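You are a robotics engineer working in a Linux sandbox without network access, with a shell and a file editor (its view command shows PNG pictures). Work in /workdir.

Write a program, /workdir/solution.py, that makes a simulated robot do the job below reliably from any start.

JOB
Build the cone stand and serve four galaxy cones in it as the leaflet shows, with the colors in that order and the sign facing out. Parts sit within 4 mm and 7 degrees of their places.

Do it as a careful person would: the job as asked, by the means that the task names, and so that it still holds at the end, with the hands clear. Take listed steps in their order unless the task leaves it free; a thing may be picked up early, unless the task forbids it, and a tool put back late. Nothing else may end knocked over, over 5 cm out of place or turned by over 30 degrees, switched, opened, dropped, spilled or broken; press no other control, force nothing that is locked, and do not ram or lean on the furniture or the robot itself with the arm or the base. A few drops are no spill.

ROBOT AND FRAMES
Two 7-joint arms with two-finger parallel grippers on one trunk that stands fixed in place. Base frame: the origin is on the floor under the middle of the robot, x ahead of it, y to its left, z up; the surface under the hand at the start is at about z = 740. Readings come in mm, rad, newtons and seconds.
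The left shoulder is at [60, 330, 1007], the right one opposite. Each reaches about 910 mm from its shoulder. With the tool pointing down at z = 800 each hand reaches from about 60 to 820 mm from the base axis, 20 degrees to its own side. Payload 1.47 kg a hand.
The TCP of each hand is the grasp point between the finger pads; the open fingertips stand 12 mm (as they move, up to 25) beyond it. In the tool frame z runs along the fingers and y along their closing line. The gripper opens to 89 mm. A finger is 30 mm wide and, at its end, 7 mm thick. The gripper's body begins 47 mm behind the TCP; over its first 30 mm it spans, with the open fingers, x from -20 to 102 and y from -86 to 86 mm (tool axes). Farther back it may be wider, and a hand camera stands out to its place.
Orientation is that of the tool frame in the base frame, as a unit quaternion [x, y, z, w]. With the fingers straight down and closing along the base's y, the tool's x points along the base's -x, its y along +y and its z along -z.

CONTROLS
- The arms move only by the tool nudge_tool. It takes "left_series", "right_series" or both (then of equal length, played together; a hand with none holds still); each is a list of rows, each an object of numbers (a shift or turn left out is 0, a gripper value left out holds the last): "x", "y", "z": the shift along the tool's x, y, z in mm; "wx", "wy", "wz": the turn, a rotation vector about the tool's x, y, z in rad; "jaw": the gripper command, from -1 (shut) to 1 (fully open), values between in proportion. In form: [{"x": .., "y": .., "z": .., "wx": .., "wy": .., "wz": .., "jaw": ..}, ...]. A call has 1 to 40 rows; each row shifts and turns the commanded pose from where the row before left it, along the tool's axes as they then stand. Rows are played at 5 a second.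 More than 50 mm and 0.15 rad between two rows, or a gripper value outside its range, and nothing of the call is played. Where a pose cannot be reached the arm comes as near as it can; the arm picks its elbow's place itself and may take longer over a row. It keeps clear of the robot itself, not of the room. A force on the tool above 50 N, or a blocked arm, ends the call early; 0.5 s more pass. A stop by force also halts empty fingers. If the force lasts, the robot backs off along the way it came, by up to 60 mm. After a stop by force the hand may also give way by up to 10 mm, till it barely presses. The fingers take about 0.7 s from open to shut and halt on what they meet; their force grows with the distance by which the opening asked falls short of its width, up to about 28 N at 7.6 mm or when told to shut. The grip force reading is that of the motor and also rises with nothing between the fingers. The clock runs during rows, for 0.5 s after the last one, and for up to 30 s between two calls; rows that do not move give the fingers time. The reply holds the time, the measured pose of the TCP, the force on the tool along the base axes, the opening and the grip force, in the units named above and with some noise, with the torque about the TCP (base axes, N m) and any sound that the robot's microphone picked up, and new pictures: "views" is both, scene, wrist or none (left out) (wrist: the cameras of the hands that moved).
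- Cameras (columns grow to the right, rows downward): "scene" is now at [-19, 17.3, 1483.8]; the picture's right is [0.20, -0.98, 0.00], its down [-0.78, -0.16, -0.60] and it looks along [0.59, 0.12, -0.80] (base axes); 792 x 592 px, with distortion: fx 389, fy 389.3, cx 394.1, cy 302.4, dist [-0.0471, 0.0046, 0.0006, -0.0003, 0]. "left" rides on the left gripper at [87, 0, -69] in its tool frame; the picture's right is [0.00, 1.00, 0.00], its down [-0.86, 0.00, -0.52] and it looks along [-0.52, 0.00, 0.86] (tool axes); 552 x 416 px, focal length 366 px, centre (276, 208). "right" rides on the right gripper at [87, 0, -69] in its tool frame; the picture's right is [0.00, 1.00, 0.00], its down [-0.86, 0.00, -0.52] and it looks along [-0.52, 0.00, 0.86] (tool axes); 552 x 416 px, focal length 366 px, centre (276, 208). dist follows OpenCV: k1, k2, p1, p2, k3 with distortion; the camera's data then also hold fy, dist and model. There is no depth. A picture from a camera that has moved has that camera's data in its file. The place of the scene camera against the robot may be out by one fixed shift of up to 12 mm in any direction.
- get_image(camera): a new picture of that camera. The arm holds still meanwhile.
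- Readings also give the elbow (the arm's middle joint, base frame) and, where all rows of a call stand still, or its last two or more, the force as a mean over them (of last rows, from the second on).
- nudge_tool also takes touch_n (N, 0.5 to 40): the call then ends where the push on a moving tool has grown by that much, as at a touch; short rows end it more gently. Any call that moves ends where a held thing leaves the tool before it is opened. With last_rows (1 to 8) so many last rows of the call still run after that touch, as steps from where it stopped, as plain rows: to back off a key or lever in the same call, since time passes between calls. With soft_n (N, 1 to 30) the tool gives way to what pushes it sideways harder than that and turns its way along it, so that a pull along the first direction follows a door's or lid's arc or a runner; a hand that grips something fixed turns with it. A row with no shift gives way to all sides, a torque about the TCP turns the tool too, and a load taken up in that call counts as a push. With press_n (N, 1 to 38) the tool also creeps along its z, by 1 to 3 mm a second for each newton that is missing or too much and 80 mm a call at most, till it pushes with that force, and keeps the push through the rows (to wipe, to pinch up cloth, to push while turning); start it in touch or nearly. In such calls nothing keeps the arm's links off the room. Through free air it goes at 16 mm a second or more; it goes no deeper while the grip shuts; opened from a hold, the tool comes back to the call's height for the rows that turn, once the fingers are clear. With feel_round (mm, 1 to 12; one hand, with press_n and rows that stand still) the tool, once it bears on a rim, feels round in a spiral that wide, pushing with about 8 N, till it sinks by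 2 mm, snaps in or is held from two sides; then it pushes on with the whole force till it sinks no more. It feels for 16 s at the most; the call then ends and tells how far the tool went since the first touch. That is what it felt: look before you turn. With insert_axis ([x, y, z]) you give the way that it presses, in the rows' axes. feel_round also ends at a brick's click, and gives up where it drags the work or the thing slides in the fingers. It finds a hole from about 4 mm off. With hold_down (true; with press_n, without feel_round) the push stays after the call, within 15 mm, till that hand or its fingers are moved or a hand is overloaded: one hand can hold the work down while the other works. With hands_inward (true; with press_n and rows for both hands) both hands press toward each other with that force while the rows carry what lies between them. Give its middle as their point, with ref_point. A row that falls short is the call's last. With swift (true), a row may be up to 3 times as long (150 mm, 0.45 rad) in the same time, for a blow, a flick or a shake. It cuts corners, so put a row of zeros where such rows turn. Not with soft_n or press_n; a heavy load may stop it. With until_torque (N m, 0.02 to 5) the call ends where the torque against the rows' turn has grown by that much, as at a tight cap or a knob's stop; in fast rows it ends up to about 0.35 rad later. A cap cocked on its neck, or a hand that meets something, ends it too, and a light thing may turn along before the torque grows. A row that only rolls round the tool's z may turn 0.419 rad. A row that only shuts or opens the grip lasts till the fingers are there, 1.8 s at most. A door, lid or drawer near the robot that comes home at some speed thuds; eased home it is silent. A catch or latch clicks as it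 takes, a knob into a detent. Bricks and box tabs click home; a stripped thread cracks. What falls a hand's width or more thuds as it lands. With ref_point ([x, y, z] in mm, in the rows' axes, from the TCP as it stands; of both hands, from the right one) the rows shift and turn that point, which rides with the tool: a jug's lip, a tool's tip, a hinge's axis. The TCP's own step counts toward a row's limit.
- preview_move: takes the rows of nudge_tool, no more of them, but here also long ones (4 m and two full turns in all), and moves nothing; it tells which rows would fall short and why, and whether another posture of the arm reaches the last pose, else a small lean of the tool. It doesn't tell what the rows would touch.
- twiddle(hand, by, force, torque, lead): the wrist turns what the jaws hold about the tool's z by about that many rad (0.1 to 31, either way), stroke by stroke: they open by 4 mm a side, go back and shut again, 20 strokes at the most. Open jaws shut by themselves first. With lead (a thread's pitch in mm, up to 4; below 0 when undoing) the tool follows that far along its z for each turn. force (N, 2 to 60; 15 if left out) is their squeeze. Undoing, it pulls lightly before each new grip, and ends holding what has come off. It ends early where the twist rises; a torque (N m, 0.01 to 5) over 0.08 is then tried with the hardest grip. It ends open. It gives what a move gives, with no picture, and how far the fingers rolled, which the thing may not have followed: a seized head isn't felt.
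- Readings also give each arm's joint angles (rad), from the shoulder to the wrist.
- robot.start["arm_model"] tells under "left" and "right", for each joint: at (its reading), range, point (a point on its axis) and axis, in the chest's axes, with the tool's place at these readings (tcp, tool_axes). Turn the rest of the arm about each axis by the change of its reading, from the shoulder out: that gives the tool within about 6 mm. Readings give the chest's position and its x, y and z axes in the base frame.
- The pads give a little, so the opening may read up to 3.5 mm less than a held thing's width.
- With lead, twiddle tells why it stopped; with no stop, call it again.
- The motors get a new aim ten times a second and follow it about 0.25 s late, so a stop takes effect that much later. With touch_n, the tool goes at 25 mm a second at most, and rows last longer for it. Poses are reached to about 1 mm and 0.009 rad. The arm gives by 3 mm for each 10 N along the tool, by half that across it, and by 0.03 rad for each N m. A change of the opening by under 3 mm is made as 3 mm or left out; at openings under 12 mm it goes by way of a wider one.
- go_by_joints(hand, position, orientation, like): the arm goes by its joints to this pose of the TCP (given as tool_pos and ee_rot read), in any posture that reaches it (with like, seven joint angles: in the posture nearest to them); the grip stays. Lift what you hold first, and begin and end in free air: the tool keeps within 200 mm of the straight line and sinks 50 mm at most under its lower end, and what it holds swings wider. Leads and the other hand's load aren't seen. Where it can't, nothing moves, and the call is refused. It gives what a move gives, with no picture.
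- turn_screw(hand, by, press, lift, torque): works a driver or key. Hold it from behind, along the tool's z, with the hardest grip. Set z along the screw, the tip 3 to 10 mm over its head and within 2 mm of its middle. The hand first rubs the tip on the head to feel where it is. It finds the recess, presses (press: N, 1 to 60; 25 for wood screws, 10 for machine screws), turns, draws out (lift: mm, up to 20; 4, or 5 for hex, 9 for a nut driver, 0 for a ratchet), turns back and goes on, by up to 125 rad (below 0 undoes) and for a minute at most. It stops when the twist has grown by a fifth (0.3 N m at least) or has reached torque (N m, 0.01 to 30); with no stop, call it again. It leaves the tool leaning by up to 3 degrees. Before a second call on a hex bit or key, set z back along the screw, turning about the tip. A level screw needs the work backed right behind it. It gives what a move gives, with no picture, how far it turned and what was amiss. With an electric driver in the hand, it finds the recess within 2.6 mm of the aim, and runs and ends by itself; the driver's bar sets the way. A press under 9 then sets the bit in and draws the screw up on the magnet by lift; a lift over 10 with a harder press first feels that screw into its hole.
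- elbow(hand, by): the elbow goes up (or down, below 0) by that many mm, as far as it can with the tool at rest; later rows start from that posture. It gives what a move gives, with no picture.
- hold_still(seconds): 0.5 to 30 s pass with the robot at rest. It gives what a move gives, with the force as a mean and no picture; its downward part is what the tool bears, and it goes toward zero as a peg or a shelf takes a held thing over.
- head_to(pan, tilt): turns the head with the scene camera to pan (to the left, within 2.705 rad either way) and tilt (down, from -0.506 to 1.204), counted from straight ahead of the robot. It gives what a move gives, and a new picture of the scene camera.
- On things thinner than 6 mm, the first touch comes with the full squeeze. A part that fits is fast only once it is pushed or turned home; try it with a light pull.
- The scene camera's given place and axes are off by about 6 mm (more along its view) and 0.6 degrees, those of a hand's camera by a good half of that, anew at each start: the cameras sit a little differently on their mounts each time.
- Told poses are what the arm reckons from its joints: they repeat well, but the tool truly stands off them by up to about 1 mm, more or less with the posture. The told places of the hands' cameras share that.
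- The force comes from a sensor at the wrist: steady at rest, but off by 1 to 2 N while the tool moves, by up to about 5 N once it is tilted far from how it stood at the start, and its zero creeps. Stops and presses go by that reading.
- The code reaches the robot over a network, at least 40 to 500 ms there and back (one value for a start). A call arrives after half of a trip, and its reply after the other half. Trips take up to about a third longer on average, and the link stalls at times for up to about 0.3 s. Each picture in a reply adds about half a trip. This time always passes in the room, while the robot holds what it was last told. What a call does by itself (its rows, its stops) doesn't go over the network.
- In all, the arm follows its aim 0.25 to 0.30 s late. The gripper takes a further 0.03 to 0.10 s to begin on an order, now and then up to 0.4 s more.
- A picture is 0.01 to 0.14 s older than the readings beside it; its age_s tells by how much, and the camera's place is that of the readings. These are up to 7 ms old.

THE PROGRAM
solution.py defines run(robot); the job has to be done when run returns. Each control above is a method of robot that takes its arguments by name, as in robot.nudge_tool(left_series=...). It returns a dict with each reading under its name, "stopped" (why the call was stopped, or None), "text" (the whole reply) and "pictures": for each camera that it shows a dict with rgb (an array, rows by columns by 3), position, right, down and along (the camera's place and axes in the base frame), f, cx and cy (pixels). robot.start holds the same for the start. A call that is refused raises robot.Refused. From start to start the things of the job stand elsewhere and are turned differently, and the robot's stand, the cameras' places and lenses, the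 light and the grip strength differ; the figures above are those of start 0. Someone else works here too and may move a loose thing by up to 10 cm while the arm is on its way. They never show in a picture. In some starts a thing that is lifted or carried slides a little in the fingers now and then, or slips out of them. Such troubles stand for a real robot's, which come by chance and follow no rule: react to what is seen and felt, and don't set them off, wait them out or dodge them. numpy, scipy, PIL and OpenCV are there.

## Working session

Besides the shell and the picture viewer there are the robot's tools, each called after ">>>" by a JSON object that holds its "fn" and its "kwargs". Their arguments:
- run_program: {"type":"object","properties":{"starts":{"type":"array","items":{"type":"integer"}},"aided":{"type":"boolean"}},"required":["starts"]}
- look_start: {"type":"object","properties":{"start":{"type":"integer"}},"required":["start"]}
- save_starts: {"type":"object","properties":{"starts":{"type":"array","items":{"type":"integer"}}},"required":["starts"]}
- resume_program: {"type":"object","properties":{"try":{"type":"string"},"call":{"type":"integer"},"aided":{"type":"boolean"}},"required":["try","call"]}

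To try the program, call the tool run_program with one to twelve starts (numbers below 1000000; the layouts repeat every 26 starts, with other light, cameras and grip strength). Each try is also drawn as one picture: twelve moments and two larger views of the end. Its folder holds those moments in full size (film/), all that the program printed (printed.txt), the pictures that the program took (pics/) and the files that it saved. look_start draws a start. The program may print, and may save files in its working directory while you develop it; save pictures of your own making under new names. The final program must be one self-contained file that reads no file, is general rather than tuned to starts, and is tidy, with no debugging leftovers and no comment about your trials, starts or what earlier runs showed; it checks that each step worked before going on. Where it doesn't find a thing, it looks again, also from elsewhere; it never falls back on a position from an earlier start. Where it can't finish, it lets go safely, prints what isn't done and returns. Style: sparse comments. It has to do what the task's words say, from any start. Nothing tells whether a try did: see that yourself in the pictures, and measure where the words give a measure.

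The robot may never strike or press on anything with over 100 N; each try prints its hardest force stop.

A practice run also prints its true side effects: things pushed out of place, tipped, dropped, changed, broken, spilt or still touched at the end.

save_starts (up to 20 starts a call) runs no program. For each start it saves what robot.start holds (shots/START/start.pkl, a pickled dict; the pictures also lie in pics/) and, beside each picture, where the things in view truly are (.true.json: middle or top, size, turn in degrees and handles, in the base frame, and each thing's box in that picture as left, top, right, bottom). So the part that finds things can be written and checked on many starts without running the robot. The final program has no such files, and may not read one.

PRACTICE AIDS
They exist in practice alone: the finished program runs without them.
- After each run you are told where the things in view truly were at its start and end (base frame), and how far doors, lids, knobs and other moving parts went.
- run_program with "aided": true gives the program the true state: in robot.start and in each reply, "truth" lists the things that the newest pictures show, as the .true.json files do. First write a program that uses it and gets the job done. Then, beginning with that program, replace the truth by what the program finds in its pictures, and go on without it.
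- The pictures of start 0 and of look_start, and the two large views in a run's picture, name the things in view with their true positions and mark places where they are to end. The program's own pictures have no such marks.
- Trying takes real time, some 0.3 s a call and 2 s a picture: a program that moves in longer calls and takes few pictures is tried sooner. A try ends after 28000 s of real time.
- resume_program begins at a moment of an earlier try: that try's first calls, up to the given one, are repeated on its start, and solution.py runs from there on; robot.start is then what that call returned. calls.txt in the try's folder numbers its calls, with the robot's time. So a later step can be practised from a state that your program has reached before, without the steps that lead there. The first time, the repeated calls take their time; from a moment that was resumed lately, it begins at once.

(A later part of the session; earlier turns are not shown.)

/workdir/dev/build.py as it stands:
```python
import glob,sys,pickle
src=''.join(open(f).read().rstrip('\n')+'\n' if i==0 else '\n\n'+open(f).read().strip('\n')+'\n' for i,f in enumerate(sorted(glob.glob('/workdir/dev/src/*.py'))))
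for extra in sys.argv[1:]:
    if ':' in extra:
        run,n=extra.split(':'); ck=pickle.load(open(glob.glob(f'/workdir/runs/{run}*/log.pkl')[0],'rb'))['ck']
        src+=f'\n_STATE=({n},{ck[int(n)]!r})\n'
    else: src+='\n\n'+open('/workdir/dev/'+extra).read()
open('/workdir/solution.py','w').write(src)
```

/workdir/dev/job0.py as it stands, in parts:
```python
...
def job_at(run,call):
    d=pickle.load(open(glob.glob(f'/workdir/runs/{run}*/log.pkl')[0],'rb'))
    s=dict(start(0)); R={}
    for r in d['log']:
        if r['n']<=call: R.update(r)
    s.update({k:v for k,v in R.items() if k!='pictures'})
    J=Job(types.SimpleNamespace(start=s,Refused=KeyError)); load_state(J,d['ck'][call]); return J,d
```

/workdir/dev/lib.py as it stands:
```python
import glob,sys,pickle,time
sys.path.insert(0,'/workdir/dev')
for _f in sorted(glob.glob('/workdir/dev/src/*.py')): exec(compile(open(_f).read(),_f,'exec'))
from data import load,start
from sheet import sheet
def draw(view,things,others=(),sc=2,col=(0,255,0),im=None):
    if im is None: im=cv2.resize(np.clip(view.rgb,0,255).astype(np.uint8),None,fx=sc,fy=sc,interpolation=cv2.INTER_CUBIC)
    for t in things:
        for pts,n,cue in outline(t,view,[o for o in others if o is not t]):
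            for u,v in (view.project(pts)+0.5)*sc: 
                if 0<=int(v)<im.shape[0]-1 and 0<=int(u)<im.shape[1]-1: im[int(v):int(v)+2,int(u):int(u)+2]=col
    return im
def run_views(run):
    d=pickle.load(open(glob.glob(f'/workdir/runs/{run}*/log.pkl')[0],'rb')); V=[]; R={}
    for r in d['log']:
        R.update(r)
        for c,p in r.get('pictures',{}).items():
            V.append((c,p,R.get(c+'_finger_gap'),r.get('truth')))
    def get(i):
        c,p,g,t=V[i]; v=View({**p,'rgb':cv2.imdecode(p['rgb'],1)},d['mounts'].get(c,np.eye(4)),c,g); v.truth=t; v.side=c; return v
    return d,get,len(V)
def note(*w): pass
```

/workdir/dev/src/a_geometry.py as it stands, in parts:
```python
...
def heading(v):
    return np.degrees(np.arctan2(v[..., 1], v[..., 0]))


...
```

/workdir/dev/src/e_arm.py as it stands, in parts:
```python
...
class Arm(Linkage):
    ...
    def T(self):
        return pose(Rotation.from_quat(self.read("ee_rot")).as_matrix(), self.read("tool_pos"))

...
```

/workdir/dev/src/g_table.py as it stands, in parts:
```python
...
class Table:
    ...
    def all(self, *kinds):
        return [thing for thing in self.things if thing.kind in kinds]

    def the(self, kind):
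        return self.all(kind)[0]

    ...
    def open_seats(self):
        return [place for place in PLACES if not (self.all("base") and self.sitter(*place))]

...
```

```bash
cd /workdir/dev; cat src/e_arm.py; cat src/d_search.py
```

```text
# ---------------------------------------------------------------- the arms

class Linkage:
    """One arm's kinematics."""

    STRETCH, WRIST_BACK, WRIST_SIDE = 647.5, 247.0, 76.0

    def __init__(self, start, side):
        model, chest = start["arm_model"][side], pose(np.transpose(start["chest axes"]), start["chest position"])
        self.zero, self.low, self.high = np.array(model["at"]), *(np.array(model["range"]).T + [[0.06], [-0.06]])
        self.low[3], self.low[5], self.high[5], self.high[6] = 0.5, -0.9, 2.3, 2.6
        self.points, self.axes = carry(chest, model["point"]), unit(model["axis"]) @ chest[:3, :3].T
        self.tool = chest @ pose(Rotation.from_matrix(np.transpose(model["tool_axes"])).as_matrix(), model["tcp"])
        self.cross = np.array([np.cross(np.eye(3), axis) for axis in self.axes])
        self.shoulder, self.failed_grips = np.r_[self.points[0, :2], self.points[1, 2]], []
        self.other_arm = Box((-200, 160), sorted(np.sign(self.shoulder[1]) * np.array([-200, -700])), (0, 1400))

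    def doubts(self, T):
        """A cost for poses like those in which a grip has failed."""
        return sum(5 * np.exp(-(np.linalg.norm((T - failed) * [50, 50, 50, 1], axis=(-2, -1)) / 25) ** 2)
                   for failed in self.failed_grips)

    def forward(self, q):
        """The tool's poses, and a point on and the direction of each joint's axis."""
        d = (np.atleast_2d(q) - self.zero)[:, :, None, None]
        turns = np.eye(3) + np.sin(d) * self.cross + (1 - np.cos(d)) * (self.cross @ self.cross)
        R, t, points, axes = np.tile(np.eye(3), (len(d), 1, 1)), 0, [], []
        for j in range(7):
            points.append(R @ self.points[j] + t)
            axes.append(R @ self.axes[j])
            R = R @ turns[:, j]
            t = points[-1] - R @ self.points[j]
        return pose(R, t) @ self.tool, np.stack(points, 1), np.stack(axes, 1)

    def spare(self, T):
        """How much farther the arm could stretch at these poses."""
        z = T[..., :3, 2]
        d = T[..., :3, 3] - self.WRIST_BACK * z - self.shoulder
        along = (d * z).sum(-1)
        return self.STRETCH - np.hypot(along, np.linalg.norm(d - along[..., None] * z, axis=-1) - self.WRIST_SIDE)

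    def solve(self, T, seed=None):
        """Joint angles for the poses with the elbow up, and whether they reach them."""
        T = T.reshape(-1, 4, 4)
        if seed is None:
            q = np.tile([0, 0.3, 0, 1.4, 0, 1.2, 0], (len(T), 1))
            q[:, 0] = np.radians(heading(T[:, :3, 3] - self.WRIST_BACK * T[:, :3, 2] - self.shoulder))
            q[:, 0] *= np.sign(self.axes[0, 2])
        else:
            q = np.array(np.broadcast_to(seed, (len(T), 7)))
        for i in range(24):
            now, points, axes = self.forward(q)
            if i == 0:
                x = T[:, :3, 0]
                q[:, 6] += np.arctan2((np.cross(now[:, :3, 0], x) * axes[:, 6]).sum(1), (now[:, :3, 0] * x).sum(1))
                continue
            spin = Rotation.from_matrix(T[:, :3, :3] @ np.swapaxes(now[:, :3, :3], 1, 2)).as_rotvec()
            miss = np.c_[T[:, :3, 3] - now[:, :3, 3], 250 * spin]
            size = np.linalg.norm(miss, axis=1)
            Jt = np.concatenate([np.cross(axes, now[:, None, :3, 3] - points), 250 * axes], 2)
            J = np.swapaxes(Jt, 1, 2)
            ease = -q * [0, 0, 0.3, 0, 0.05, 0, 0] * (i < 15)
            wanted = miss * np.minimum(1, 120 / (size[:, None] + 1e-9)) - (J @ ease[..., None])[..., 0]
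            damping = np.eye(6) * (20 + 15 * size[:, None, None])
            q = q + ease + (Jt @ np.linalg.solve(J @ Jt + damping, wanted[..., None]))[..., 0]
            q[:, :6] = np.clip(q[:, :6], self.low[:6], self.high[:6])
        q[:, 6] = (q[:, 6] + np.pi) % (2 * np.pi) - np.pi
        return q, (size < 1.0) & (np.abs(q[:, 6]) < self.high[6])

    def balls(self, q):
        """Centres and radii of balls that fill the arm from the gripper to the elbow."""
        T, points, axes = self.forward(q)
        tool, z, hinge = T[:, :3, 3], T[:, :3, 2], axes[:, 5]
        neck = tool - self.WRIST_BACK * z
        wrist = points[:, 5] - hinge * ((points[:, 5] - neck) * hinge).sum(1)[:, None]
        elbow = points[:, 3] - axes[:, 3] * ((points[:, 3] - points[:, 2]) * axes[:, 3]).sum(1)[:, None]
        forearm = axes[:, 4] * np.sign((axes[:, 4] * (elbow - wrist)).sum(1))[:, None]
        balls = ([(tool - back * z, 41) for back in (175, 215, 255)] + [((neck + wrist) / 2, 43)]
                 + [(wrist + side * hinge, 43) for side in (-28, 28)] + [(wrist + 50 * forearm + 22 * hinge, 48)]
                 + [(wrist + along * forearm, 52) for along in range(100, 301, 50)] + [(elbow, 70)])
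        return np.stack([centre for centre, _ in balls], 1), np.array([radius for _, radius in balls])

    def room(self, q, things):
        centres, radii = self.balls(q)
        return (np.minimum(clearance(centres, things, 90.0), self.other_arm.gap(centres)) - radii).min(1)


def between(A, B, step=10.0, degrees=5.0):
    """Poses along the straight way from A to B, without A."""
    d = Rotation.from_matrix(A[:3, :3].T @ B[:3, :3]).as_rotvec()
    count = int(max(1, np.ceil(distance(A, B) / step), np.ceil(np.degrees(np.linalg.norm(d)) / degrees)))
    t = np.arange(1, count + 1)[:, None] / count
    return pose(A[:3, :3] @ Rotation.from_rotvec(d * t).as_matrix(), A[:3, 3] + (B - A)[:3, 3] * t)


# Ways into free air, the likeliest first: the level that hand and load rise to, and how far they go in and aside.
DETOURS = sorted(itertools.product((855, 900, 970, 1040, 1100, 0), (0, 70, 140), (0, -50, 50)),
                 key=lambda way: abs(way[0] - 855) / 60 + way[1] / 40 + abs(way[2]) / 12)


class Arm(Linkage):
    def __init__(self, robot, side, readings):
        super().__init__(robot.start, side)
        self.robot, self.side, self.readings = robot, side, readings
        self.mount, self.asked = np.eye(4), OPEN
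        self.load = self.load_view = self.source = None

    def read(self, name):
        return np.array(self.readings[f"{self.side}_{name}"], float)

    @property
    def T(self):
        return pose(Rotation.from_quat(self.read("ee_rot")).as_matrix(), self.read("tool_pos"))

    @property
    def q(self):
        return self.read("joint angles")

    @property
    def gap(self):
        return float(self.read("finger_gap"))

    @property
    def wound(self):
        return abs(self.q[2]) > 1.5

    def call(self, control, **arguments):
        """Runs a control and returns why it was stopped, if it was."""
        try:
            reply = getattr(self.robot, control)(**arguments)
        except self.robot.Refused as refusal:
            raise Trouble(f"{control} was refused: {refusal}")
        before = self.gap
        self.readings.update(reply)
        if self.load and self.gap < self.asked + 0.8:
            lost, self.load = self.load, None
            raise Trouble(f"the {lost} is no longer in the {self.side} hand")
        if self.load and self.gap < before - 1.5:
            self.call("hold_still", seconds=0.7)
        return reply["stopped"]

    def play(self, rows, **options):
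        for i in range(0, len(rows), 40):
            stopped = self.call("nudge_tool", **{f"{self.side}_series": rows[i:i + 40]}, **options)
            if stopped:
                return stopped

    def follow(self, poses, **options):
        steps = [untwist(inverse(a) @ b) for a, b in zip([self.T, *poses], poses)]
        return self.play([dict(zip(("x", "y", "z", "wx", "wy", "wz"), step.tolist())) for step in steps], **options)

    def slide(self, T, step=10.0, **options):
        return self.follow(between(self.T, T, step, min(step / 2, 7)), **options)

    def reach(self, T, step=10.0, rough=False, **options):
        """A straight move that ends within a fraction of a millimetre, unless it may be rough."""
        for _ in range(1 if rough else 3):
            if distance(self.T, T) < 0.35 and np.linalg.norm(untwist(inverse(self.T) @ T)[3:]) < 0.005:
                break
            stopped = self.slide(T, step, **options)
            if stopped and distance(self.T, T) < 2:
                break
            if stopped:
                raise Trouble(f"the {self.side} hand was stopped: {stopped}")
        if distance(self.T, T) > (8 if rough else 2.5):
            raise Trouble(f"the {self.side} hand fell short by {distance(self.T, T):.0f} mm")

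    @property
    def carried(self):
        """The load at its place in the room."""
        return self.load.at(self.T @ self.load.T)

    def open_to(self, gap):
        self.asked = gap
        self.play([{"jaw": float(np.clip(2 * gap / OPEN - 1, -1, 1))}, {}, {}])

    def nip(self, width, pinch):
        """Closes on something fragile with a short stroke, to an opening that is less than its width by the pinch."""
        for _ in range(2):
            self.open_to(width + 1.8)
            self.open_to(width - pinch)
            if self.gap - self.asked > 0.4 * pinch:
                break
            width = self.gap + 0.5

    def look(self):
        self.call("hold_still", seconds=0.5)
        return View(self.robot.get_image(camera=self.side)["pictures"][self.side], self.mount, self.side, self.gap)

    def path_room(self, q, things):
        """The room round the hand, the arm and the load at each of these postures."""
        T = self.forward(q)[0]
        room = np.minimum(hand_room(T, self.gap, things), self.room(q, things) + 10)
        if self.load:
            room = np.minimum(room, clearance(carry(T @ self.load.T, self.load.model.shell), things).min(1))
        return room

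    def exits(self, q):
        """Postures along straight ways from a posture into free air: upward, and as far inward as the reach needs."""
        T, tried = self.forward(q)[0][0], []
        points = np.vstack([hand_skin(self.gap)] + ([carry(self.load.T, self.load.model.shell)] if self.load else []))
        low, inward = carry(T, points)[:, 2].min(), unit((self.shoulder - T[:3, 3]) * [1, 1, 0])
        for level, pull, aside in DETOURS:
            highs = moved(T, UP * max(0, level - low) + np.cross(UP, inward) * aside
                          + np.outer(np.arange(pull, pull + 200, 10), inward))
            high = highs[np.argmax(self.spare(highs) > min(self.spare(T), 15) - 1)]
            if all(distance(high, other) > 15 for other in tried):
                tried.append(high)
                yield np.vstack([q, self.solve(between(T, high), q)[0]])

    def route(self, start, goal, things, margin):
        """Postures along a clear way up, across and down from one posture to another, or None."""
        ends = np.array([start, goal])
        T, rooms = self.forward(ends)[0], self.path_room(ends, things)

        def clear(path):
            needed = (rooms[:, None] + distance(self.forward(path)[0], T[:, None]) / 10).min(0) - 2
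            return (self.path_room(path, things) >= np.minimum(needed, margin)).all()

        exits, found = [filter(clear, self.exits(q)) for q in ends], ([], [])
        for end in (0, 1) * 14:
            for way in itertools.islice(exits[end], 1):
                found[end].append(way)
                for up, down in itertools.product(*[[way] if i == end else found[i] for i in (0, 1)]):
                    across = np.linspace(up[-1], down[-1], 2 + int(np.abs(down[-1] - up[-1]) @ [30, 30, 24, 24, 12, 12, 6]))
                    if clear(across):
                        return np.vstack([up, across[1:], down[-2::-1]])
        return None

    def travel(self, choices, things):
        """Takes the hand to the first of some poses to which there is a clear way, slowly if that way is narrow."""
        start = self.solve(self.T)[0][0] if self.wound else self.q
        for (margin, step), T in itertools.product([(14, 36), (6, 12)], np.reshape(choices, (-1, 4, 4))):
            goal, reached = self.solve(T)
            path = self.route(start, goal[0], things, margin) if reached[0] else None
            if path is not None:
                break
        else:
            raise NoWay(f"there is no clear way for the {self.side} hand")
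        poses = self.forward(path)[0]
        poses, rows = [*(poses @ inverse(poses[0]) @ self.T)[1:-1], T], [self.T]
        for here, after in zip(poses, [*poses[1:], None]):
            if after is None or len(between(rows[-1], after, step, 7.5)) > 1:
                rows.extend(between(rows[-1], here, step, 7.5))
        stopped = self.follow(rows[1:])
        if stopped:
            raise Trouble(f"the {self.side} hand was stopped: {stopped}")
        sag = self.balls(goal)[0][0, -1, 2] - self.balls(self.q)[0][0, -1, 2]
        if sag > 25:
            self.call("elbow", hand=self.side, by=float(sag))
        if distance(self.T, T) > 3:
            self.reach(T)

    def swing(self, T):
        """Goes by the joints to a pose high above the table, in the usual posture."""
        self.call("go_by_joints", hand=self.side, position=T[:3, 3].tolist(), like=self.solve(T)[0][0].tolist(),
                  orientation=Rotation.from_matrix(T[:3, :3]).as_quat().tolist())


# ---------------------------------------------------------------- searching pictures

def resting(kind):
    """The ways in which a thing can rest, as poses over the origin."""
    def spun(T, step, span=360):
        return turn("z", np.arange(0, span, step)) @ T

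    level = shift(z=TABLE)
    return level @ np.concatenate({
        "base": lambda: [spun(shift(z=9), 5, 180)],
        "rail": lambda: [spun(shift(z=z), 4, 180) for z in (6, 22)],
        "topping board": lambda: [spun(shift(20, -40), 5, 180)],
        "leaflet": lambda: [turn("z", np.arange(-30, 31, 3)) @ shift(-6)],
        "cone": lambda: [spun(shift(z=14) @ turn("y", 78.3), 15), shift(z=[57.5]) @ turn("x", 180)],
        "pillar": lambda: [shift(z=np.array([42, 51])), spun(shift(z=12) @ turn("y", 90), 15, 180)],
        "ball": lambda: [shift(z=np.array([23, 31]))],
        "wafer": lambda: [spun(shift(z=z) @ turn("y", 90), 10, 180) for z in (6, 14, 23)],
        "sign": lambda: [spun(shift(z=5) @ turn("x", -90), 10, 180)],
    }[kind]())


def surround(model, T, view):
    """Pixel places just outside the outline at each pose, with their weights."""
    if model.beside is not None:
        return view.project_poses(T, model.beside), 1 / len(model.beside)
    hull, ways = view.project_poses(T, model.hull), np.exp(2j * np.pi * np.arange(12) / 12).astype(np.complex64)
    outermost = np.stack([(hull * way.conj()).real.argmax(1) for way in ways], 1)
    corners = np.take_along_axis(hull, outermost, 1) + ways * (5 * view.f[0] / distance(T, view.T) + 1)[:, None]
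    sides = np.roll(corners, -1, 1) - corners
    lengths = np.tile(np.abs(sides), 3)
    return np.concatenate([corners + sides * t for t in (0.15, 0.5, 0.85)], 1), lengths / lengths.sum(1)[:, None]


def likeness(model, T, views, masks):
    """For each pose, how far the views show the thing's material inside its outline and none just outside."""
    sums = np.zeros((2, len(T), 2))
    for view, mask in zip(views, masks):
        votes = np.dstack([mask * np.clip(2 * view.cue(model.cue), -1, 1), mask])
        shown = np.flatnonzero(np.abs(view.project(T[:, :3, 3]) - view.centre).max(1) < 300 + model.radius)
        for part in np.split(shown, range(2000, len(shown), 2000)) if len(shown) else ():
            inside = view.project_poses(T[part], model.core), 1 / len(model.core)
            for i, (at, weight) in enumerate([inside, surround(model, T[part], view)]):
                seen = cv2.remap(votes, at.real.astype(np.float32), at.imag.astype(np.float32), cv2.INTER_NEAREST)
                sums[i, part] += np.stack([(seen[..., k] * weight).sum(1) for k in (0, 1)], 1)
    return [0.6, -0.4] @ (sums[..., 0] / (sums[..., 1] + 0.2))


def striping(T, views, masks):
    """For each pose of a wafer, how plainly its winding stripe shows, from 0 to 1."""
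    along = np.arange(-33, 33.1, 1.5)
    wave, plain, shown = np.exp(2j * np.pi * along / 12.4), 0, 0
    for view, mask in zip(views, masks):
        at = view.project_poses(T, np.outer(along, UP))
        light, free = [cv2.remap(np.ascontiguousarray(image), at.real.astype(np.float32), at.imag.astype(np.float32),
                                 cv2.INTER_LINEAR) for image in (view.tints[..., 2], mask)]
        swing = np.abs((light - light.mean(1)[:, None]) @ wave) * np.sqrt(2) / len(along)
        seen = (free.min(1) > 0.5) & (np.abs(at[:, -1] - at[:, 0]) > 30)
        plain, shown = plain + seen * swing ** 2 / (light.var(1) + 0.004), shown + seen
    return plain / (shown + 0.1)


def table_top(views):
    """Places on the table, 5 mm apart: those within the bounds of what has its colour."""
    xs, ys = np.arange(150, 1050, 5), np.arange(-560, 800, 5)
    spots, votes = grid(xs, ys, [0]), 0
    for view in views:
        uv = view.project(spots + TABLE * UP)
        alike = (np.abs(view.pick(view.tints, uv)) < [0.07, 0.12, 0.6]).all(1)
        votes = votes + view.pick(view.free, uv) * (2 * alike - 1)
    top = cv2.morphologyEx(np.uint8(votes > 0).reshape(len(xs), -1), cv2.MORPH_OPEN, np.ones((7, 7)))
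    areas = cv2.findContours(top, cv2.RETR_EXTERNAL, cv2.CHAIN_APPROX_SIMPLE)[0]
    j, i, width, depth = cv2.boundingRect(max(areas, key=cv2.contourArea))
    return grid(xs[i + 4:i + depth - 4], ys[j + 4:j + width - 4], [0])


def search(kind, views, ignored, count, spots):
    """The likeliest poses of a kind of thing at some places on the table, best first."""
    ways, model = resting(kind), MODELS[kind]
    masks = [view.without(ignored) for view in views]
    spots = spots[(spots % (5 if model.radius < 70 else 10) == 0).all(1)]
    poses = []
    for level in np.unique(ways[:, 2, 3].round()):
        uvs = [view.project(spots + [0, 0, level]) for view in views]
        seen = [view.pick(mask, uv) for view, mask, uv in zip(views, masks, uvs)]
        votes = sum(w * (view.pick(view.cue("stripes" if kind == "wafer" else model.cue), uv) > 0)
                    for view, w, uv in zip(views, seen, uvs))
        seeds = spots[votes > 0.3 * sum(seen)]
        poses.append((pose(p=seeds)[:, None] @ ways[ways[:, 2, 3].round() == level]).reshape(-1, 4, 4))
    poses = np.concatenate(poses)
    if kind == "wafer":
        scores = np.concatenate([striping(part, views, masks)
                                 for part in np.split(poses, range(9000, len(poses), 9000))]) if len(poses) else []
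    else:
        scores = likeness(model, poses, views, masks)
    found = []
    while len(found) < count and len(poses) and scores.max() > 0.2:
        found.append(Thing(kind, poses[scores.argmax()]))
        ends = np.array([[model.radius, 0, 0], [0, 0, model.radius]])[int(kind not in FLAT)]
        apart = np.linalg.norm((poses - found[-1].T)[:, :3] @ np.array([[*ends, 1], [*-ends, 1]]).T, axis=1).max(1)
        poses, scores = poses[apart > 0.45 * model.radius], scores[apart > 0.45 * model.radius]
    return found


def spread_of(thing, slack=6.0):
    """How far a fit may move a resting thing along and about its own axes."""
    if thing.kind in FIXTURES:
        return np.r_[slack, slack, 0.01, 0.01, 0.01, slack / 3]
    upward = np.abs(thing.T[2, :3]) > 0.7
    lean = {"ball": 14, "cone": 5, "wafer": 4 if upward[2] else 12, "sign": 3}.get(thing.kind, 1.5) * min(slack / 3, 1)
    turns = np.where(upward, slack / 2 if thing.kind in FLAT else 2 * slack, lean)
    height = 1 if thing.kind == "sign" else min(slack, 5)
    return np.r_[np.where(upward, height, slack), turns[:2], turns[2] if thing.kind in FLAT else 1e-3]


def tints_on(thing, points, views, others, cue=None):
    """What the views show at those of some points of a thing that aren't hidden: tints, or a cue's values."""
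    points, seen = carry(thing.T, points), []
    for view in views:
        uv = view.project(points)
        shown = view.pick(view.free, uv) > 0
        if shown.any():
            shown[shown] = ~view.hidden(points[shown], others)
        seen.append(view.pick(view.cue(cue) if cue else view.tints, uv)[shown])
    return np.concatenate(seen)


def read_sign(sign, views, others):
    """The sign's pose turned so that its bright word is high up on its front. A face that doesn't show may be that."""
    def boldness(way):
        facing = [view for view in views if angle(view.T[:3, 3] - way.p, -way.T[:3, 1]) < 70]
        upper, lower = [tints_on(way, grid(range(-36, 37, 3), [-3], up * np.array([9, 12, 15])), facing, others)
                        if facing else [] for up in (1, -1)]
        return upper[:, 2].mean() - lower[:, 2].mean() if min(len(upper), len(lower)) > 30 else 0.4

    return max([sign, *(sign.at(sign.T @ turn(axis, 180)) for axis in "xyz")], key=boldness)


def rate(guess, views, others, spread, riders=(), reaches=(10, 6, 4, 3, 2)):
    """Fits a guess. Returns the thing and a score from 0 to 1 for its edges and colour, or None if too little shows."""
    thing, share, count = fit(guess, views, spread, others, reaches, riders)
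    if count < 40:
        return guess, None
    if thing.model.cue != "any":
        inside = tints_on(thing, thing.model.core, views, others, thing.model.cue) > 0
        if thing.kind == "cone":
            inside |= tints_on(thing, thing.model.core, views, others, "dark") > 5.5
        share *= min(1, (inside.sum() + 1) / (0.7 * len(inside) + 1))
    if thing.kind == "wafer" and abs(thing.axis[2]) < 0.7:
        share *= min(1, 3 * striping(thing.T[None], views, [view.free for view in views])[0])
    return read_sign(thing, views, others) if thing.kind == "sign" else thing, share


def tumble(guess, views, others):
    """Like rate, but from many starts, for a part that may lie any way on or against something."""
    kind, random = guess.kind, np.random.default_rng(0)
    near = sorted((view for view in views if outline(guess, view, others)), key=lambda view: distance(view.T, guess.T))[:4]
    if len(near) < 2:
        return guess, None
    lean = 90 if kind == "ball" else np.degrees(12 / guess.model.radius)
    scatter = np.r_[[1 if kind == "ball" else 7] * 3, 20 if kind in FLAT else lean, lean, lean * (kind in FLAT)]
    spread, best = np.r_[8, 8, 8, np.clip(scatter[3:], 1e-3, 20)], (guess, 0)
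    for size in np.tile([0.5, 1, 1, 2], 20):
        d = random.normal(size=6) * scatter * size
        tried = rate(guess.at(best[0].T @ twist(np.r_[d[:3], np.radians(d[3:])])), near, others, spread)
        if carry(tried[0].T, guess.model.shell)[:, 2].min() > TABLE - 5:
            best = max(best, tried, key=score_of)
    found, score = rate(guess.at(guess.alike(best[0].T)), views, others, spread / 4)
    note("tumble", guess, found, score)
    return found, score - 0.03 if score and score > 0.65 else None


def score_of(rated):
    return rated[1] or 0.0


def name_colours(tints):
    """Gives each tint the name of a ball's colour, none twice. Also returns how far off they are in all."""
    misses = np.linalg.norm(np.array(tints)[:, None, :2] - list(COLOURS.values()), axis=2)
    rows, columns = linear_sum_assignment(misses)
    return [list(COLOURS)[column] for column in columns], misses[rows, columns].sum()
```

```bash
cd /workdir/dev; cat job0.py t_sum.py mk.sh x2.py cfg.py h.py; ls /workdir/runs | tail -12
```

```text
from lib import *
import types
exec(open('/workdir/dev/h.py').read().split('def _f(x)')[0])
def job_at(run,call):
    d=pickle.load(open(glob.glob(f'/workdir/runs/{run}*/log.pkl')[0],'rb'))
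    s=dict(start(0)); R={}
    for r in d['log']:
        if r['n']<=call: R.update(r)
    s.update({k:v for k,v in R.items() if k!='pictures'})
    J=Job(types.SimpleNamespace(start=s,Refused=KeyError)); load_state(J,d['ck'][call]); return J,d
"""terse digest of runs: t_sum.py RUNPREFIX [v]"""
import glob,sys,re
for f in sorted(glob.glob(f'/workdir/runs/{sys.argv[1]}*/notes.txt')):
    print('==',f.split('/')[-2]); cur=''; L=open(f).read().splitlines()
    for l in L:
        m=re.match(r'\[(\d+) p(-?\d+) (\d+)s\] (\w+) ?(.*)',l)
        if not m: cur+='\n'+l[:150]; continue
        n,p,t,w,r=m.groups()
        if w=='step': print(cur) if cur else 0; cur=f'{n}:'
        elif w=='plan':
            x=re.match(r'(.*?)@\[(\d+), (-?\d+).*? (\d) (True|False) ([\d.]+) (\w+)',r); cur+=f' {x[1]}({x[2]},{x[3]})>{x[4] if x[5]=="True" else "relay"} {x[7][0].upper()}{float(x[6]):.0f}'
        elif w in('renew','weigh','check','stand','still','tumble'):
            x=re.match(r'(.*?) \[.*?\] d\[(.*?)\] ([\d.]+)deg (\S+)( \d+)?(?: err\[(.*?)\] tilt([\d.]+)/(\d+))?',r)
            d=sum(float(a)**2 for a in x[2].split(','))**.5; e=sum(float(a)**2 for a in x[6].split(','))**.5 if x[6] else 0
            te=(abs(float(x[7])-int(x[8])) if re.search('ball|cone',x[1]) else abs(min(float(x[7]),180-float(x[7]))-min(int(x[8]),180-int(x[8])))) if x[6] else 0
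            low=x[4]!='None' and float(x[4])<(0.55 if w!='stand' or int(x[5])>100 else -1)
            if w=='weigh' or d>3 and x[1]!='leaflet' or float(x[3])>5 or low or e>3 or te>3.5 or (x[4]=='None' and w=='renew'): cur+=f' [p{p} {w} {x[1]} d{d:.1f}/{x[3]}° s{x[4]}'+(f' e{e:.1f}/{te:.0f}°' if x[6] else '')+']'
        elif w=='insert': cur+=' i'+re.search(r'\] (-?[\d.]+)',r)[1][:-1]
        elif w=='gripped': x=r.split(); cur+=f' g{float(x[-2])-float(x[-1]):.1f}'+(f'/{float(x[-4]):.0f}N' if float(x[-3])>0 else '')
        elif w=='seek':
            s=float(r.split()[-1])
            if (cur and cur[0].isdigit() and s>0.25) or 0.25<s<0.62: cur+=f' [p{p} seek {r.split("^")[0]} {s if "^" in r else ""}]'
        elif w=='leaflet': cur+=' '+''.join(a[:2] for a in re.findall(r"'(\w+)'",r))
        else: cur+=f' [p{p} {w} {r[:110]}]'
    print(cur, t+'s')
#!/bin/bash
# mk.sh "{'ball':4}" UNTIL P_LIFT SEED [RUN:CALL]
cd /workdir/dev; echo "DROPS,UNTIL,P_LIFT,SEED=$1,'$2',$3,$4" > cfg.py; python3 build.py h.py cfg.py x2.py $5
# practice only: lets go of parts on purpose, to practise finding and regripping them
_DROP={'rng':None,'left':dict(DROPS),'seen':0}
_follow=Arm.follow
def follow(s,poses,**o):
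    D=_DROP
    if D['rng'] is None: D['rng']=np.random.default_rng(int(s.T[0,3]*10)+SEED)
    if s.load and D['left'].get(s.load.kind,0)>0 and D.get('armed') and len(poses)>6:
        lift='touch_n' in o
        if not lift or D['rng'].random()<P_LIFT:
            D['armed']=False; D['left'][s.load.kind]-=1; k=len(poses)-1 if lift else int(D['rng'].uniform(0.1,0.9)*len(poses))
            _follow(s,poses[:k]); note('DROP',s.carried); load,s.load,asked=s.load,None,s.asked
            s.open_to(s.gap+10); s.load=load; s.open_to(asked)
            s.open_to(0)
    return _follow(s,poses,**o)
Arm.follow=follow
_take=Job.take
def take(J,t):
    n=sum(p.kind==t.part.kind for p in J.seated())
    if _DROP.get('last')!=(t.part.kind,n): _DROP['armed']=True
    _DROP['last']=(t.part.kind,n); _take(J,t)
Job.take=take
_adv=Job.advance
def adv(J):
    if J.open_seats()[0][0]==UNTIL: raise SystemExit
    _adv(J)
Job.advance=adv
_build=Job.build
def build(J):
    J.arm=J.arm or J.arms[0]
    try: _build(J)
    except SystemExit: J.use(None)
Job.build=build
DROPS,UNTIL,P_LIFT,SEED={'sign':1,'pillar':2,'rail':1},'cone',0.3,0
import pickle,traceback,io,time as _time
class Rec:
    def __init__(s,r): s.r=r; s.start=r.start; s.Refused=r.Refused; s.log=[]; s.n=0; s.t=0
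    def __getattr__(s,n):
        def f(**k):
            try: x=getattr(s.r,n)(**k)
            finally: s.n+=1
            y={a:b for a,b in x.items() if a!='text'}; y['call']=(n,k); y['n']=s.n
            if x.get('pictures'):
                y['pictures']={c:{**p,'rgb':cv2.imencode('.jpg',p['rgb'],[1,96])[1]} for c,p in x['pictures'].items()}
                s.npic+=1
            s.log.append(y); s.t=x.get('clock',s.t); return x
        return f
    npic=0
_R=None;_J=None;_OUT=open('notes.txt','w');_EV=[];_CK={};_STATE=None
def dump_state(J):
    keep={k:v for k,v in J.__dict__.items() if k not in('robot','arms') and not callable(v)}; pool=[]
    def enc(x):
        if isinstance(x,Thing):
            if x not in pool: pool.append(x)
            return ('THING',pool.index(x))
        if isinstance(x,Arm): return ('ARM',J.arms.index(x))
        if isinstance(x,dict): return {k:enc(v) for k,v in x.items()}
        if isinstance(x,list): return [enc(v) for v in x]
        return x
    rest=enc(keep); arms=[enc({k:getattr(a,k) for k in('mount','asked','load','source')}) for a in J.arms]
    return pickle.dumps({'things':[{k:v for k,v in t.__dict__.items() if k!='model'} for t in pool],'rest':rest,'arms':arms})
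def load_state(J,b):
    d=pickle.loads(b); th=[]
    for x in d['things']:
        t=Thing(x['kind'],x['T']); t.__dict__.update(x); th.append(t)
    def dec(x):
        if isinstance(x,tuple) and len(x)==2 and isinstance(x[0],str) and x[0]=='THING': return th[x[1]]
        if isinstance(x,tuple) and len(x)==2 and isinstance(x[0],str) and x[0]=='ARM': return J.arms[x[1]]
        if isinstance(x,dict): return {k:dec(v) for k,v in x.items()}
        if isinstance(x,list): return [dec(v) for v in x]
        return x
    J.__dict__.update(dec(d['rest']))
    for a,m in zip(J.arms,d['arms']): a.__dict__.update(dec(m))
def _f(x):
    if isinstance(x,Thing): return f'{x}@{x.p.round(0).astype(int).tolist()}'+(f'^{x.T[:3,2].round(2).tolist()}' if x.T[2,2]<.999 else '')
    if isinstance(x,(float,np.floating)): return f'{x:.2f}'
    if isinstance(x,(np.ndarray,tuple)): return str(np.round(x,1).tolist())
    return str(x)
def _true(t):
    nm={'cone':'waffle','ball':f'{t.colour} ice','base':'stand base'}.get(t.kind,t.kind)
    for r in _R.log[::-1]:
        if r.get('truth'):
            c=[x for x in r['truth'] if nm in x['name']]
            if not c: return ''
            x=min(c,key=lambda x:np.linalg.norm(t.p-x['centre']))
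            if np.linalg.norm(t.p-x['centre'])>25: return ' err?'
            return f" err{(t.p-x['centre']).round(1).tolist()} tilt{angle(t.axis,UP):.1f}/{x['tilt']}"
    return ''
def note(*w):
    s=f'[{_R.n} p{_R.npic-1} {_R.t:.0f}s] '
    if w[0] in('renew','weigh','check','stand','tumble'):
        d=w[2].p-w[1].p; s+=f'{w[0]} {w[1]} {w[2].p.round(1).tolist()} d{d.round(1).tolist()} {angle(w[1].axis,w[2].axis):.1f}deg '+' '.join(map(_f,w[3:]))+_true(w[2])
        if w[0]=='check' and (w[3] is None or (w[3]>0.62 and np.linalg.norm(d)<1.5)): return
        _EV.append((w[0],_R.npic-1,w[1].kind,w[1].T.copy(),w[2].T.copy(),[(t.kind,t.T.copy(),t.colour) for t in _J.things if t is not w[1]]))
    elif w[0]=='still':
        s+=f'still {w[1]} {w[1].p.round(1).tolist()} d[0,0,0] 0.0deg 1.0'+_true(w[1]); _EV.append(('weigh',_R.npic-1,w[1].kind,w[1].T.copy(),w[1].T.copy(),[]))
    elif w[0]=='step':
        _CK[_R.n]=dump_state(_J); s+='step '+' '.join(map(_f,w[1:]))
    else: s+=' '.join(map(_f,w))
    _OUT.write(s+'\n'); _OUT.flush()
_run=run
def run(robot):
    global _R,_J
    _R=Rec(robot); t0=_time.process_time()
    init=Job.__init__
    def new_init(s,r):
        global _J
        _J=s; init(s,r)
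        if _STATE: _R.n=_STATE[0]; load_state(s,_STATE[1]); s.survey=lambda:None; s.begun=True
    Job.__init__=new_init
    try: _run(_R)
    except Exception: print(traceback.format_exc()[-600:]); _OUT.write(traceback.format_exc())
    finally:
        pickle.dump({'log':_R.log,'mounts':{a.side:a.mount for a in _J.arms},'ev':_EV,'ck':_CK,'world':[(t.kind,t.T,t.colour) for t in _J.things]},open('log.pkl','wb'))
        _OUT.write(f'cpu {_time.process_time()-t0:.0f}\n'); _OUT.flush()
035_start37
035_start40
035_start41
035_start43
035_start44
035_start45
035_start49
035_start51
036_start31
036_start35
036_start37
036_start40
```

```bash
cd /workdir/dev; export OMP_NUM_THREADS=1 OPENBLAS_NUM_THREADS=1; cp -r src src_bak8; python3 t_sum.py 036; cat t_ev.py; python3 build.py h.py; echo built
```

```text
== 036_start31
 blpiblpu
73: sign(797,-165)>0 R7 g0.0 [p26 DROP sign@[551, 110, 884]] [p26 trouble the sign is no longer in the right hand]
105: [p29 tumble sign d30.6/72.3° s0.97] [p29 seek sign@[451, 142, 747] 0.94]
119:
cpu 68 244s
== 036_start35
 blpiblpu
77: sign(799,-214)>0 R7 g0.0 [p25 DROP sign@[795, -213, 834]^[-0.09, -0.0, 1.0]] [p25 trouble the sign is no longer in the right hand]
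107: [p28 tumble sign d12.0/171.8° s0.98 e1.9/1°] [p28 tumble sign d4.2/0.8° sNone] [p28 seek sign@[794, -225, 778] 0.95]
117: sign(794,-225)>0 R5 g0.0 [p33 weigh sign d9.8/10.6° s0.75 e9.1/8°] [p34 weigh sign d1.5/0.5° s0.71 e9.3/10°] i-2.1 [p37 renew sign d2.3/1.6° s0.75 e4.4/6°]
163: pillar(604,-309)>0 R2 g-0.4 [p41 DROP pillar@[723, 5, 916]] [p41 trouble the pillar is no longer in the right hand]
188: [p44 tumble pillar d38.9/75.6° s0.49] [p44 seek pillar@[736, 55, 751] 0.82]
199: pillar(896,-258)>0 R2 g-0.8 i-0.3
241:
cpu 91 453s
== 036_start37
 blpiblpu
76: sign(797,-115)>0 R10 g0.1 [p26 weigh sign d0.4/4.0° s0.95 e0.7/1°] [p26 DROP sign@[674, 115, 882]^[-0.04, 0.01, 1.0]] [p26 trouble the sign is no longer in the right hand]
107: [p29 tumble sign d9.8/0.8° s0.43] [p29 tumble sign d30.5/21.0° s0.02] [p29 tumble sign d19.4/32.0° s0.04] [p29 seek sign@[516, -69, 745] 0.54]
121:
cpu 76 220s
== 036_start40
 blpiblpu
76: sign(798,-215)>0 R6 g0.1 [p25 DROP sign@[793, -214, 833]^[-0.11, -0.0, 0.99]] [p25 trouble the sign is no longer in the right hand]
102: [p28 tumble sign d2.3/10.7° s0.99 e2.4/3°] [p28 tumble sign d9.4/18.4° s0.62] [p28 seek sign@[802, -215, 772] 0.96]
112: sign(802,-215)>0 R11 g0.1 [p33 weigh sign d1.4/0.4° s0.92 e1.9/0°] [p33 trouble the sign is no longer in the right hand]
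138: [p36 check rail d2.0/0.2° s0.91 e3.7/0°] [p36 tumble sign d6.7/2.3° s0.81] [p36 tumble sign d33.2/71.2° s0.31] [p36 seek sign@[518, -167, 745] 0.78]
150:
cpu 97 311s
from lib import *
d,get,n=run_views(sys.argv[1]); ims=[]; lab=[]
for a in sys.argv[2:]:
    i=int(a); v=get(i); im=None
    for w,pi,kind,T0,T1,oth in d['ev']:
        if pi==i: im=draw(v,[Thing(kind,T1)],[Thing(*o) for o in oth] if w=='renew' else [],im=im,col=(0,255,0) if w=='weigh' else (0,255,255))
    ims.append(im if im is not None else v.rgb.astype(np.uint8)); lab.append(a)
sheet(ims,'/tmp/a.png',4 if len(ims)>6 else 3,0.72 if len(ims)>6 else 0.9,lab)
built
```

```bash
cd /workdir/dev; export OMP_NUM_THREADS=1 OPENBLAS_NUM_THREADS=1; cat > t_tmp.py <<'E'
from job0 import *
for run,call in (('036_start31',119),('036_start37',121),('036_start40',150),('036_start35',241)):
    J,d=job_at(run,call)
    kind=J.open_seats()[0][0]
    print(run,kind,'base',J.the('base').p.round(), heading(J.the('base').T[:3,0]).round())
    for p in J.all(kind): print(' ',p.p.round(1),p.T[:3,:3].T.round(2).tolist())
    for r in d['log'][::-1]:
        if r.get('truth'):
            c=[x for x in r['truth'] if kind in x['name']]
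            if c: print(c); break
E
python3 t_tmp.py; tail -5 /workdir/runs/036_start31/printed.txt; ls /workdir/runs/036_start31
```

```text
036_start31 sign base [451. 120. 749.] -175.0
  [450.9 141.6 747.1] [[-1.0, -0.09, 0.0], [0.03, -0.31, 0.95], [-0.08, 0.95, 0.31]]
[{'name': 'galaxy sign', 'centre': [560.0, 118.0, 784.0], 'size': [90.0, 6.0, 52.0], 'yaw': -152.0, 'tilt': 0, 'foot_top_z': [758.0, 810.0]}]
036_start37 sign base [657. 193. 749.] -80.0
  [515.7 -68.7 745.2] [[0.0, 1.0, -0.02], [-0.01, 0.02, 1.0], [1.0, -0.0, 0.01]]
[{'name': 'galaxy sign', 'centre': [674.0, 100.0, 784.0], 'size': [90.0, 6.0, 52.0], 'yaw': -84.0, 'tilt': 0, 'foot_top_z': [758.0, 810.0]}]
036_start40 sign base [632. 102. 749.] -88.0
  [ 517.8 -167.1  745.4] [[0.03, 0.99, 0.14], [0.04, -0.14, 0.99], [1.0, -0.02, -0.04]]
[{'name': 'galaxy sign', 'centre': [662.0, 45.0, 761.0], 'size': [90.0, 6.0, 52.0], 'yaw': -84.0, 'tilt': 90, 'foot_top_z': [758.0, 764.0]}]
036_start35 pillar base [532. 202. 749.] -173.0
  [735.8  54.9 751.5] [[-0.0, -0.0, -1.0], [-0.86, 0.52, -0.0], [0.52, 0.86, -0.0]]
  [680.  205.4 791.6] [[0.8, 0.6, 0.0], [-0.6, 0.8, 0.0], [-0.0, -0.0, 1.0]]
[{'name': 'stand pillar', 'centre': [734.0, 55.0, 751.0], 'size': [22.0, 22.0, 84.0], 'yaw': -31.0, 'tilt': 90, 'foot_top_z': [738.0, 764.0]}, {'name': 'stand pillar', 'centre': [680.0, 205.0, 791.0], 'size': [22.0, 22.0, 84.0], 'yaw': -99.0, 'tilt': 0, 'foot_top_z': [749.0, 833.0]}]
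the sign is no longer in the right hand
The job is not finished: no hand can get at the sign.
Not in place: sign 1, pillar 1, pillar 2, rail 1, cone 1, cone 2, cone 3, cone 4, ball 1, ball 2, ball 3, ball 4, wafer 1, wafer 2, wafer 3, wafer 4
calls.txt
film
film.png
log.pkl
notes.txt
pics
printed.txt
solution.py
```

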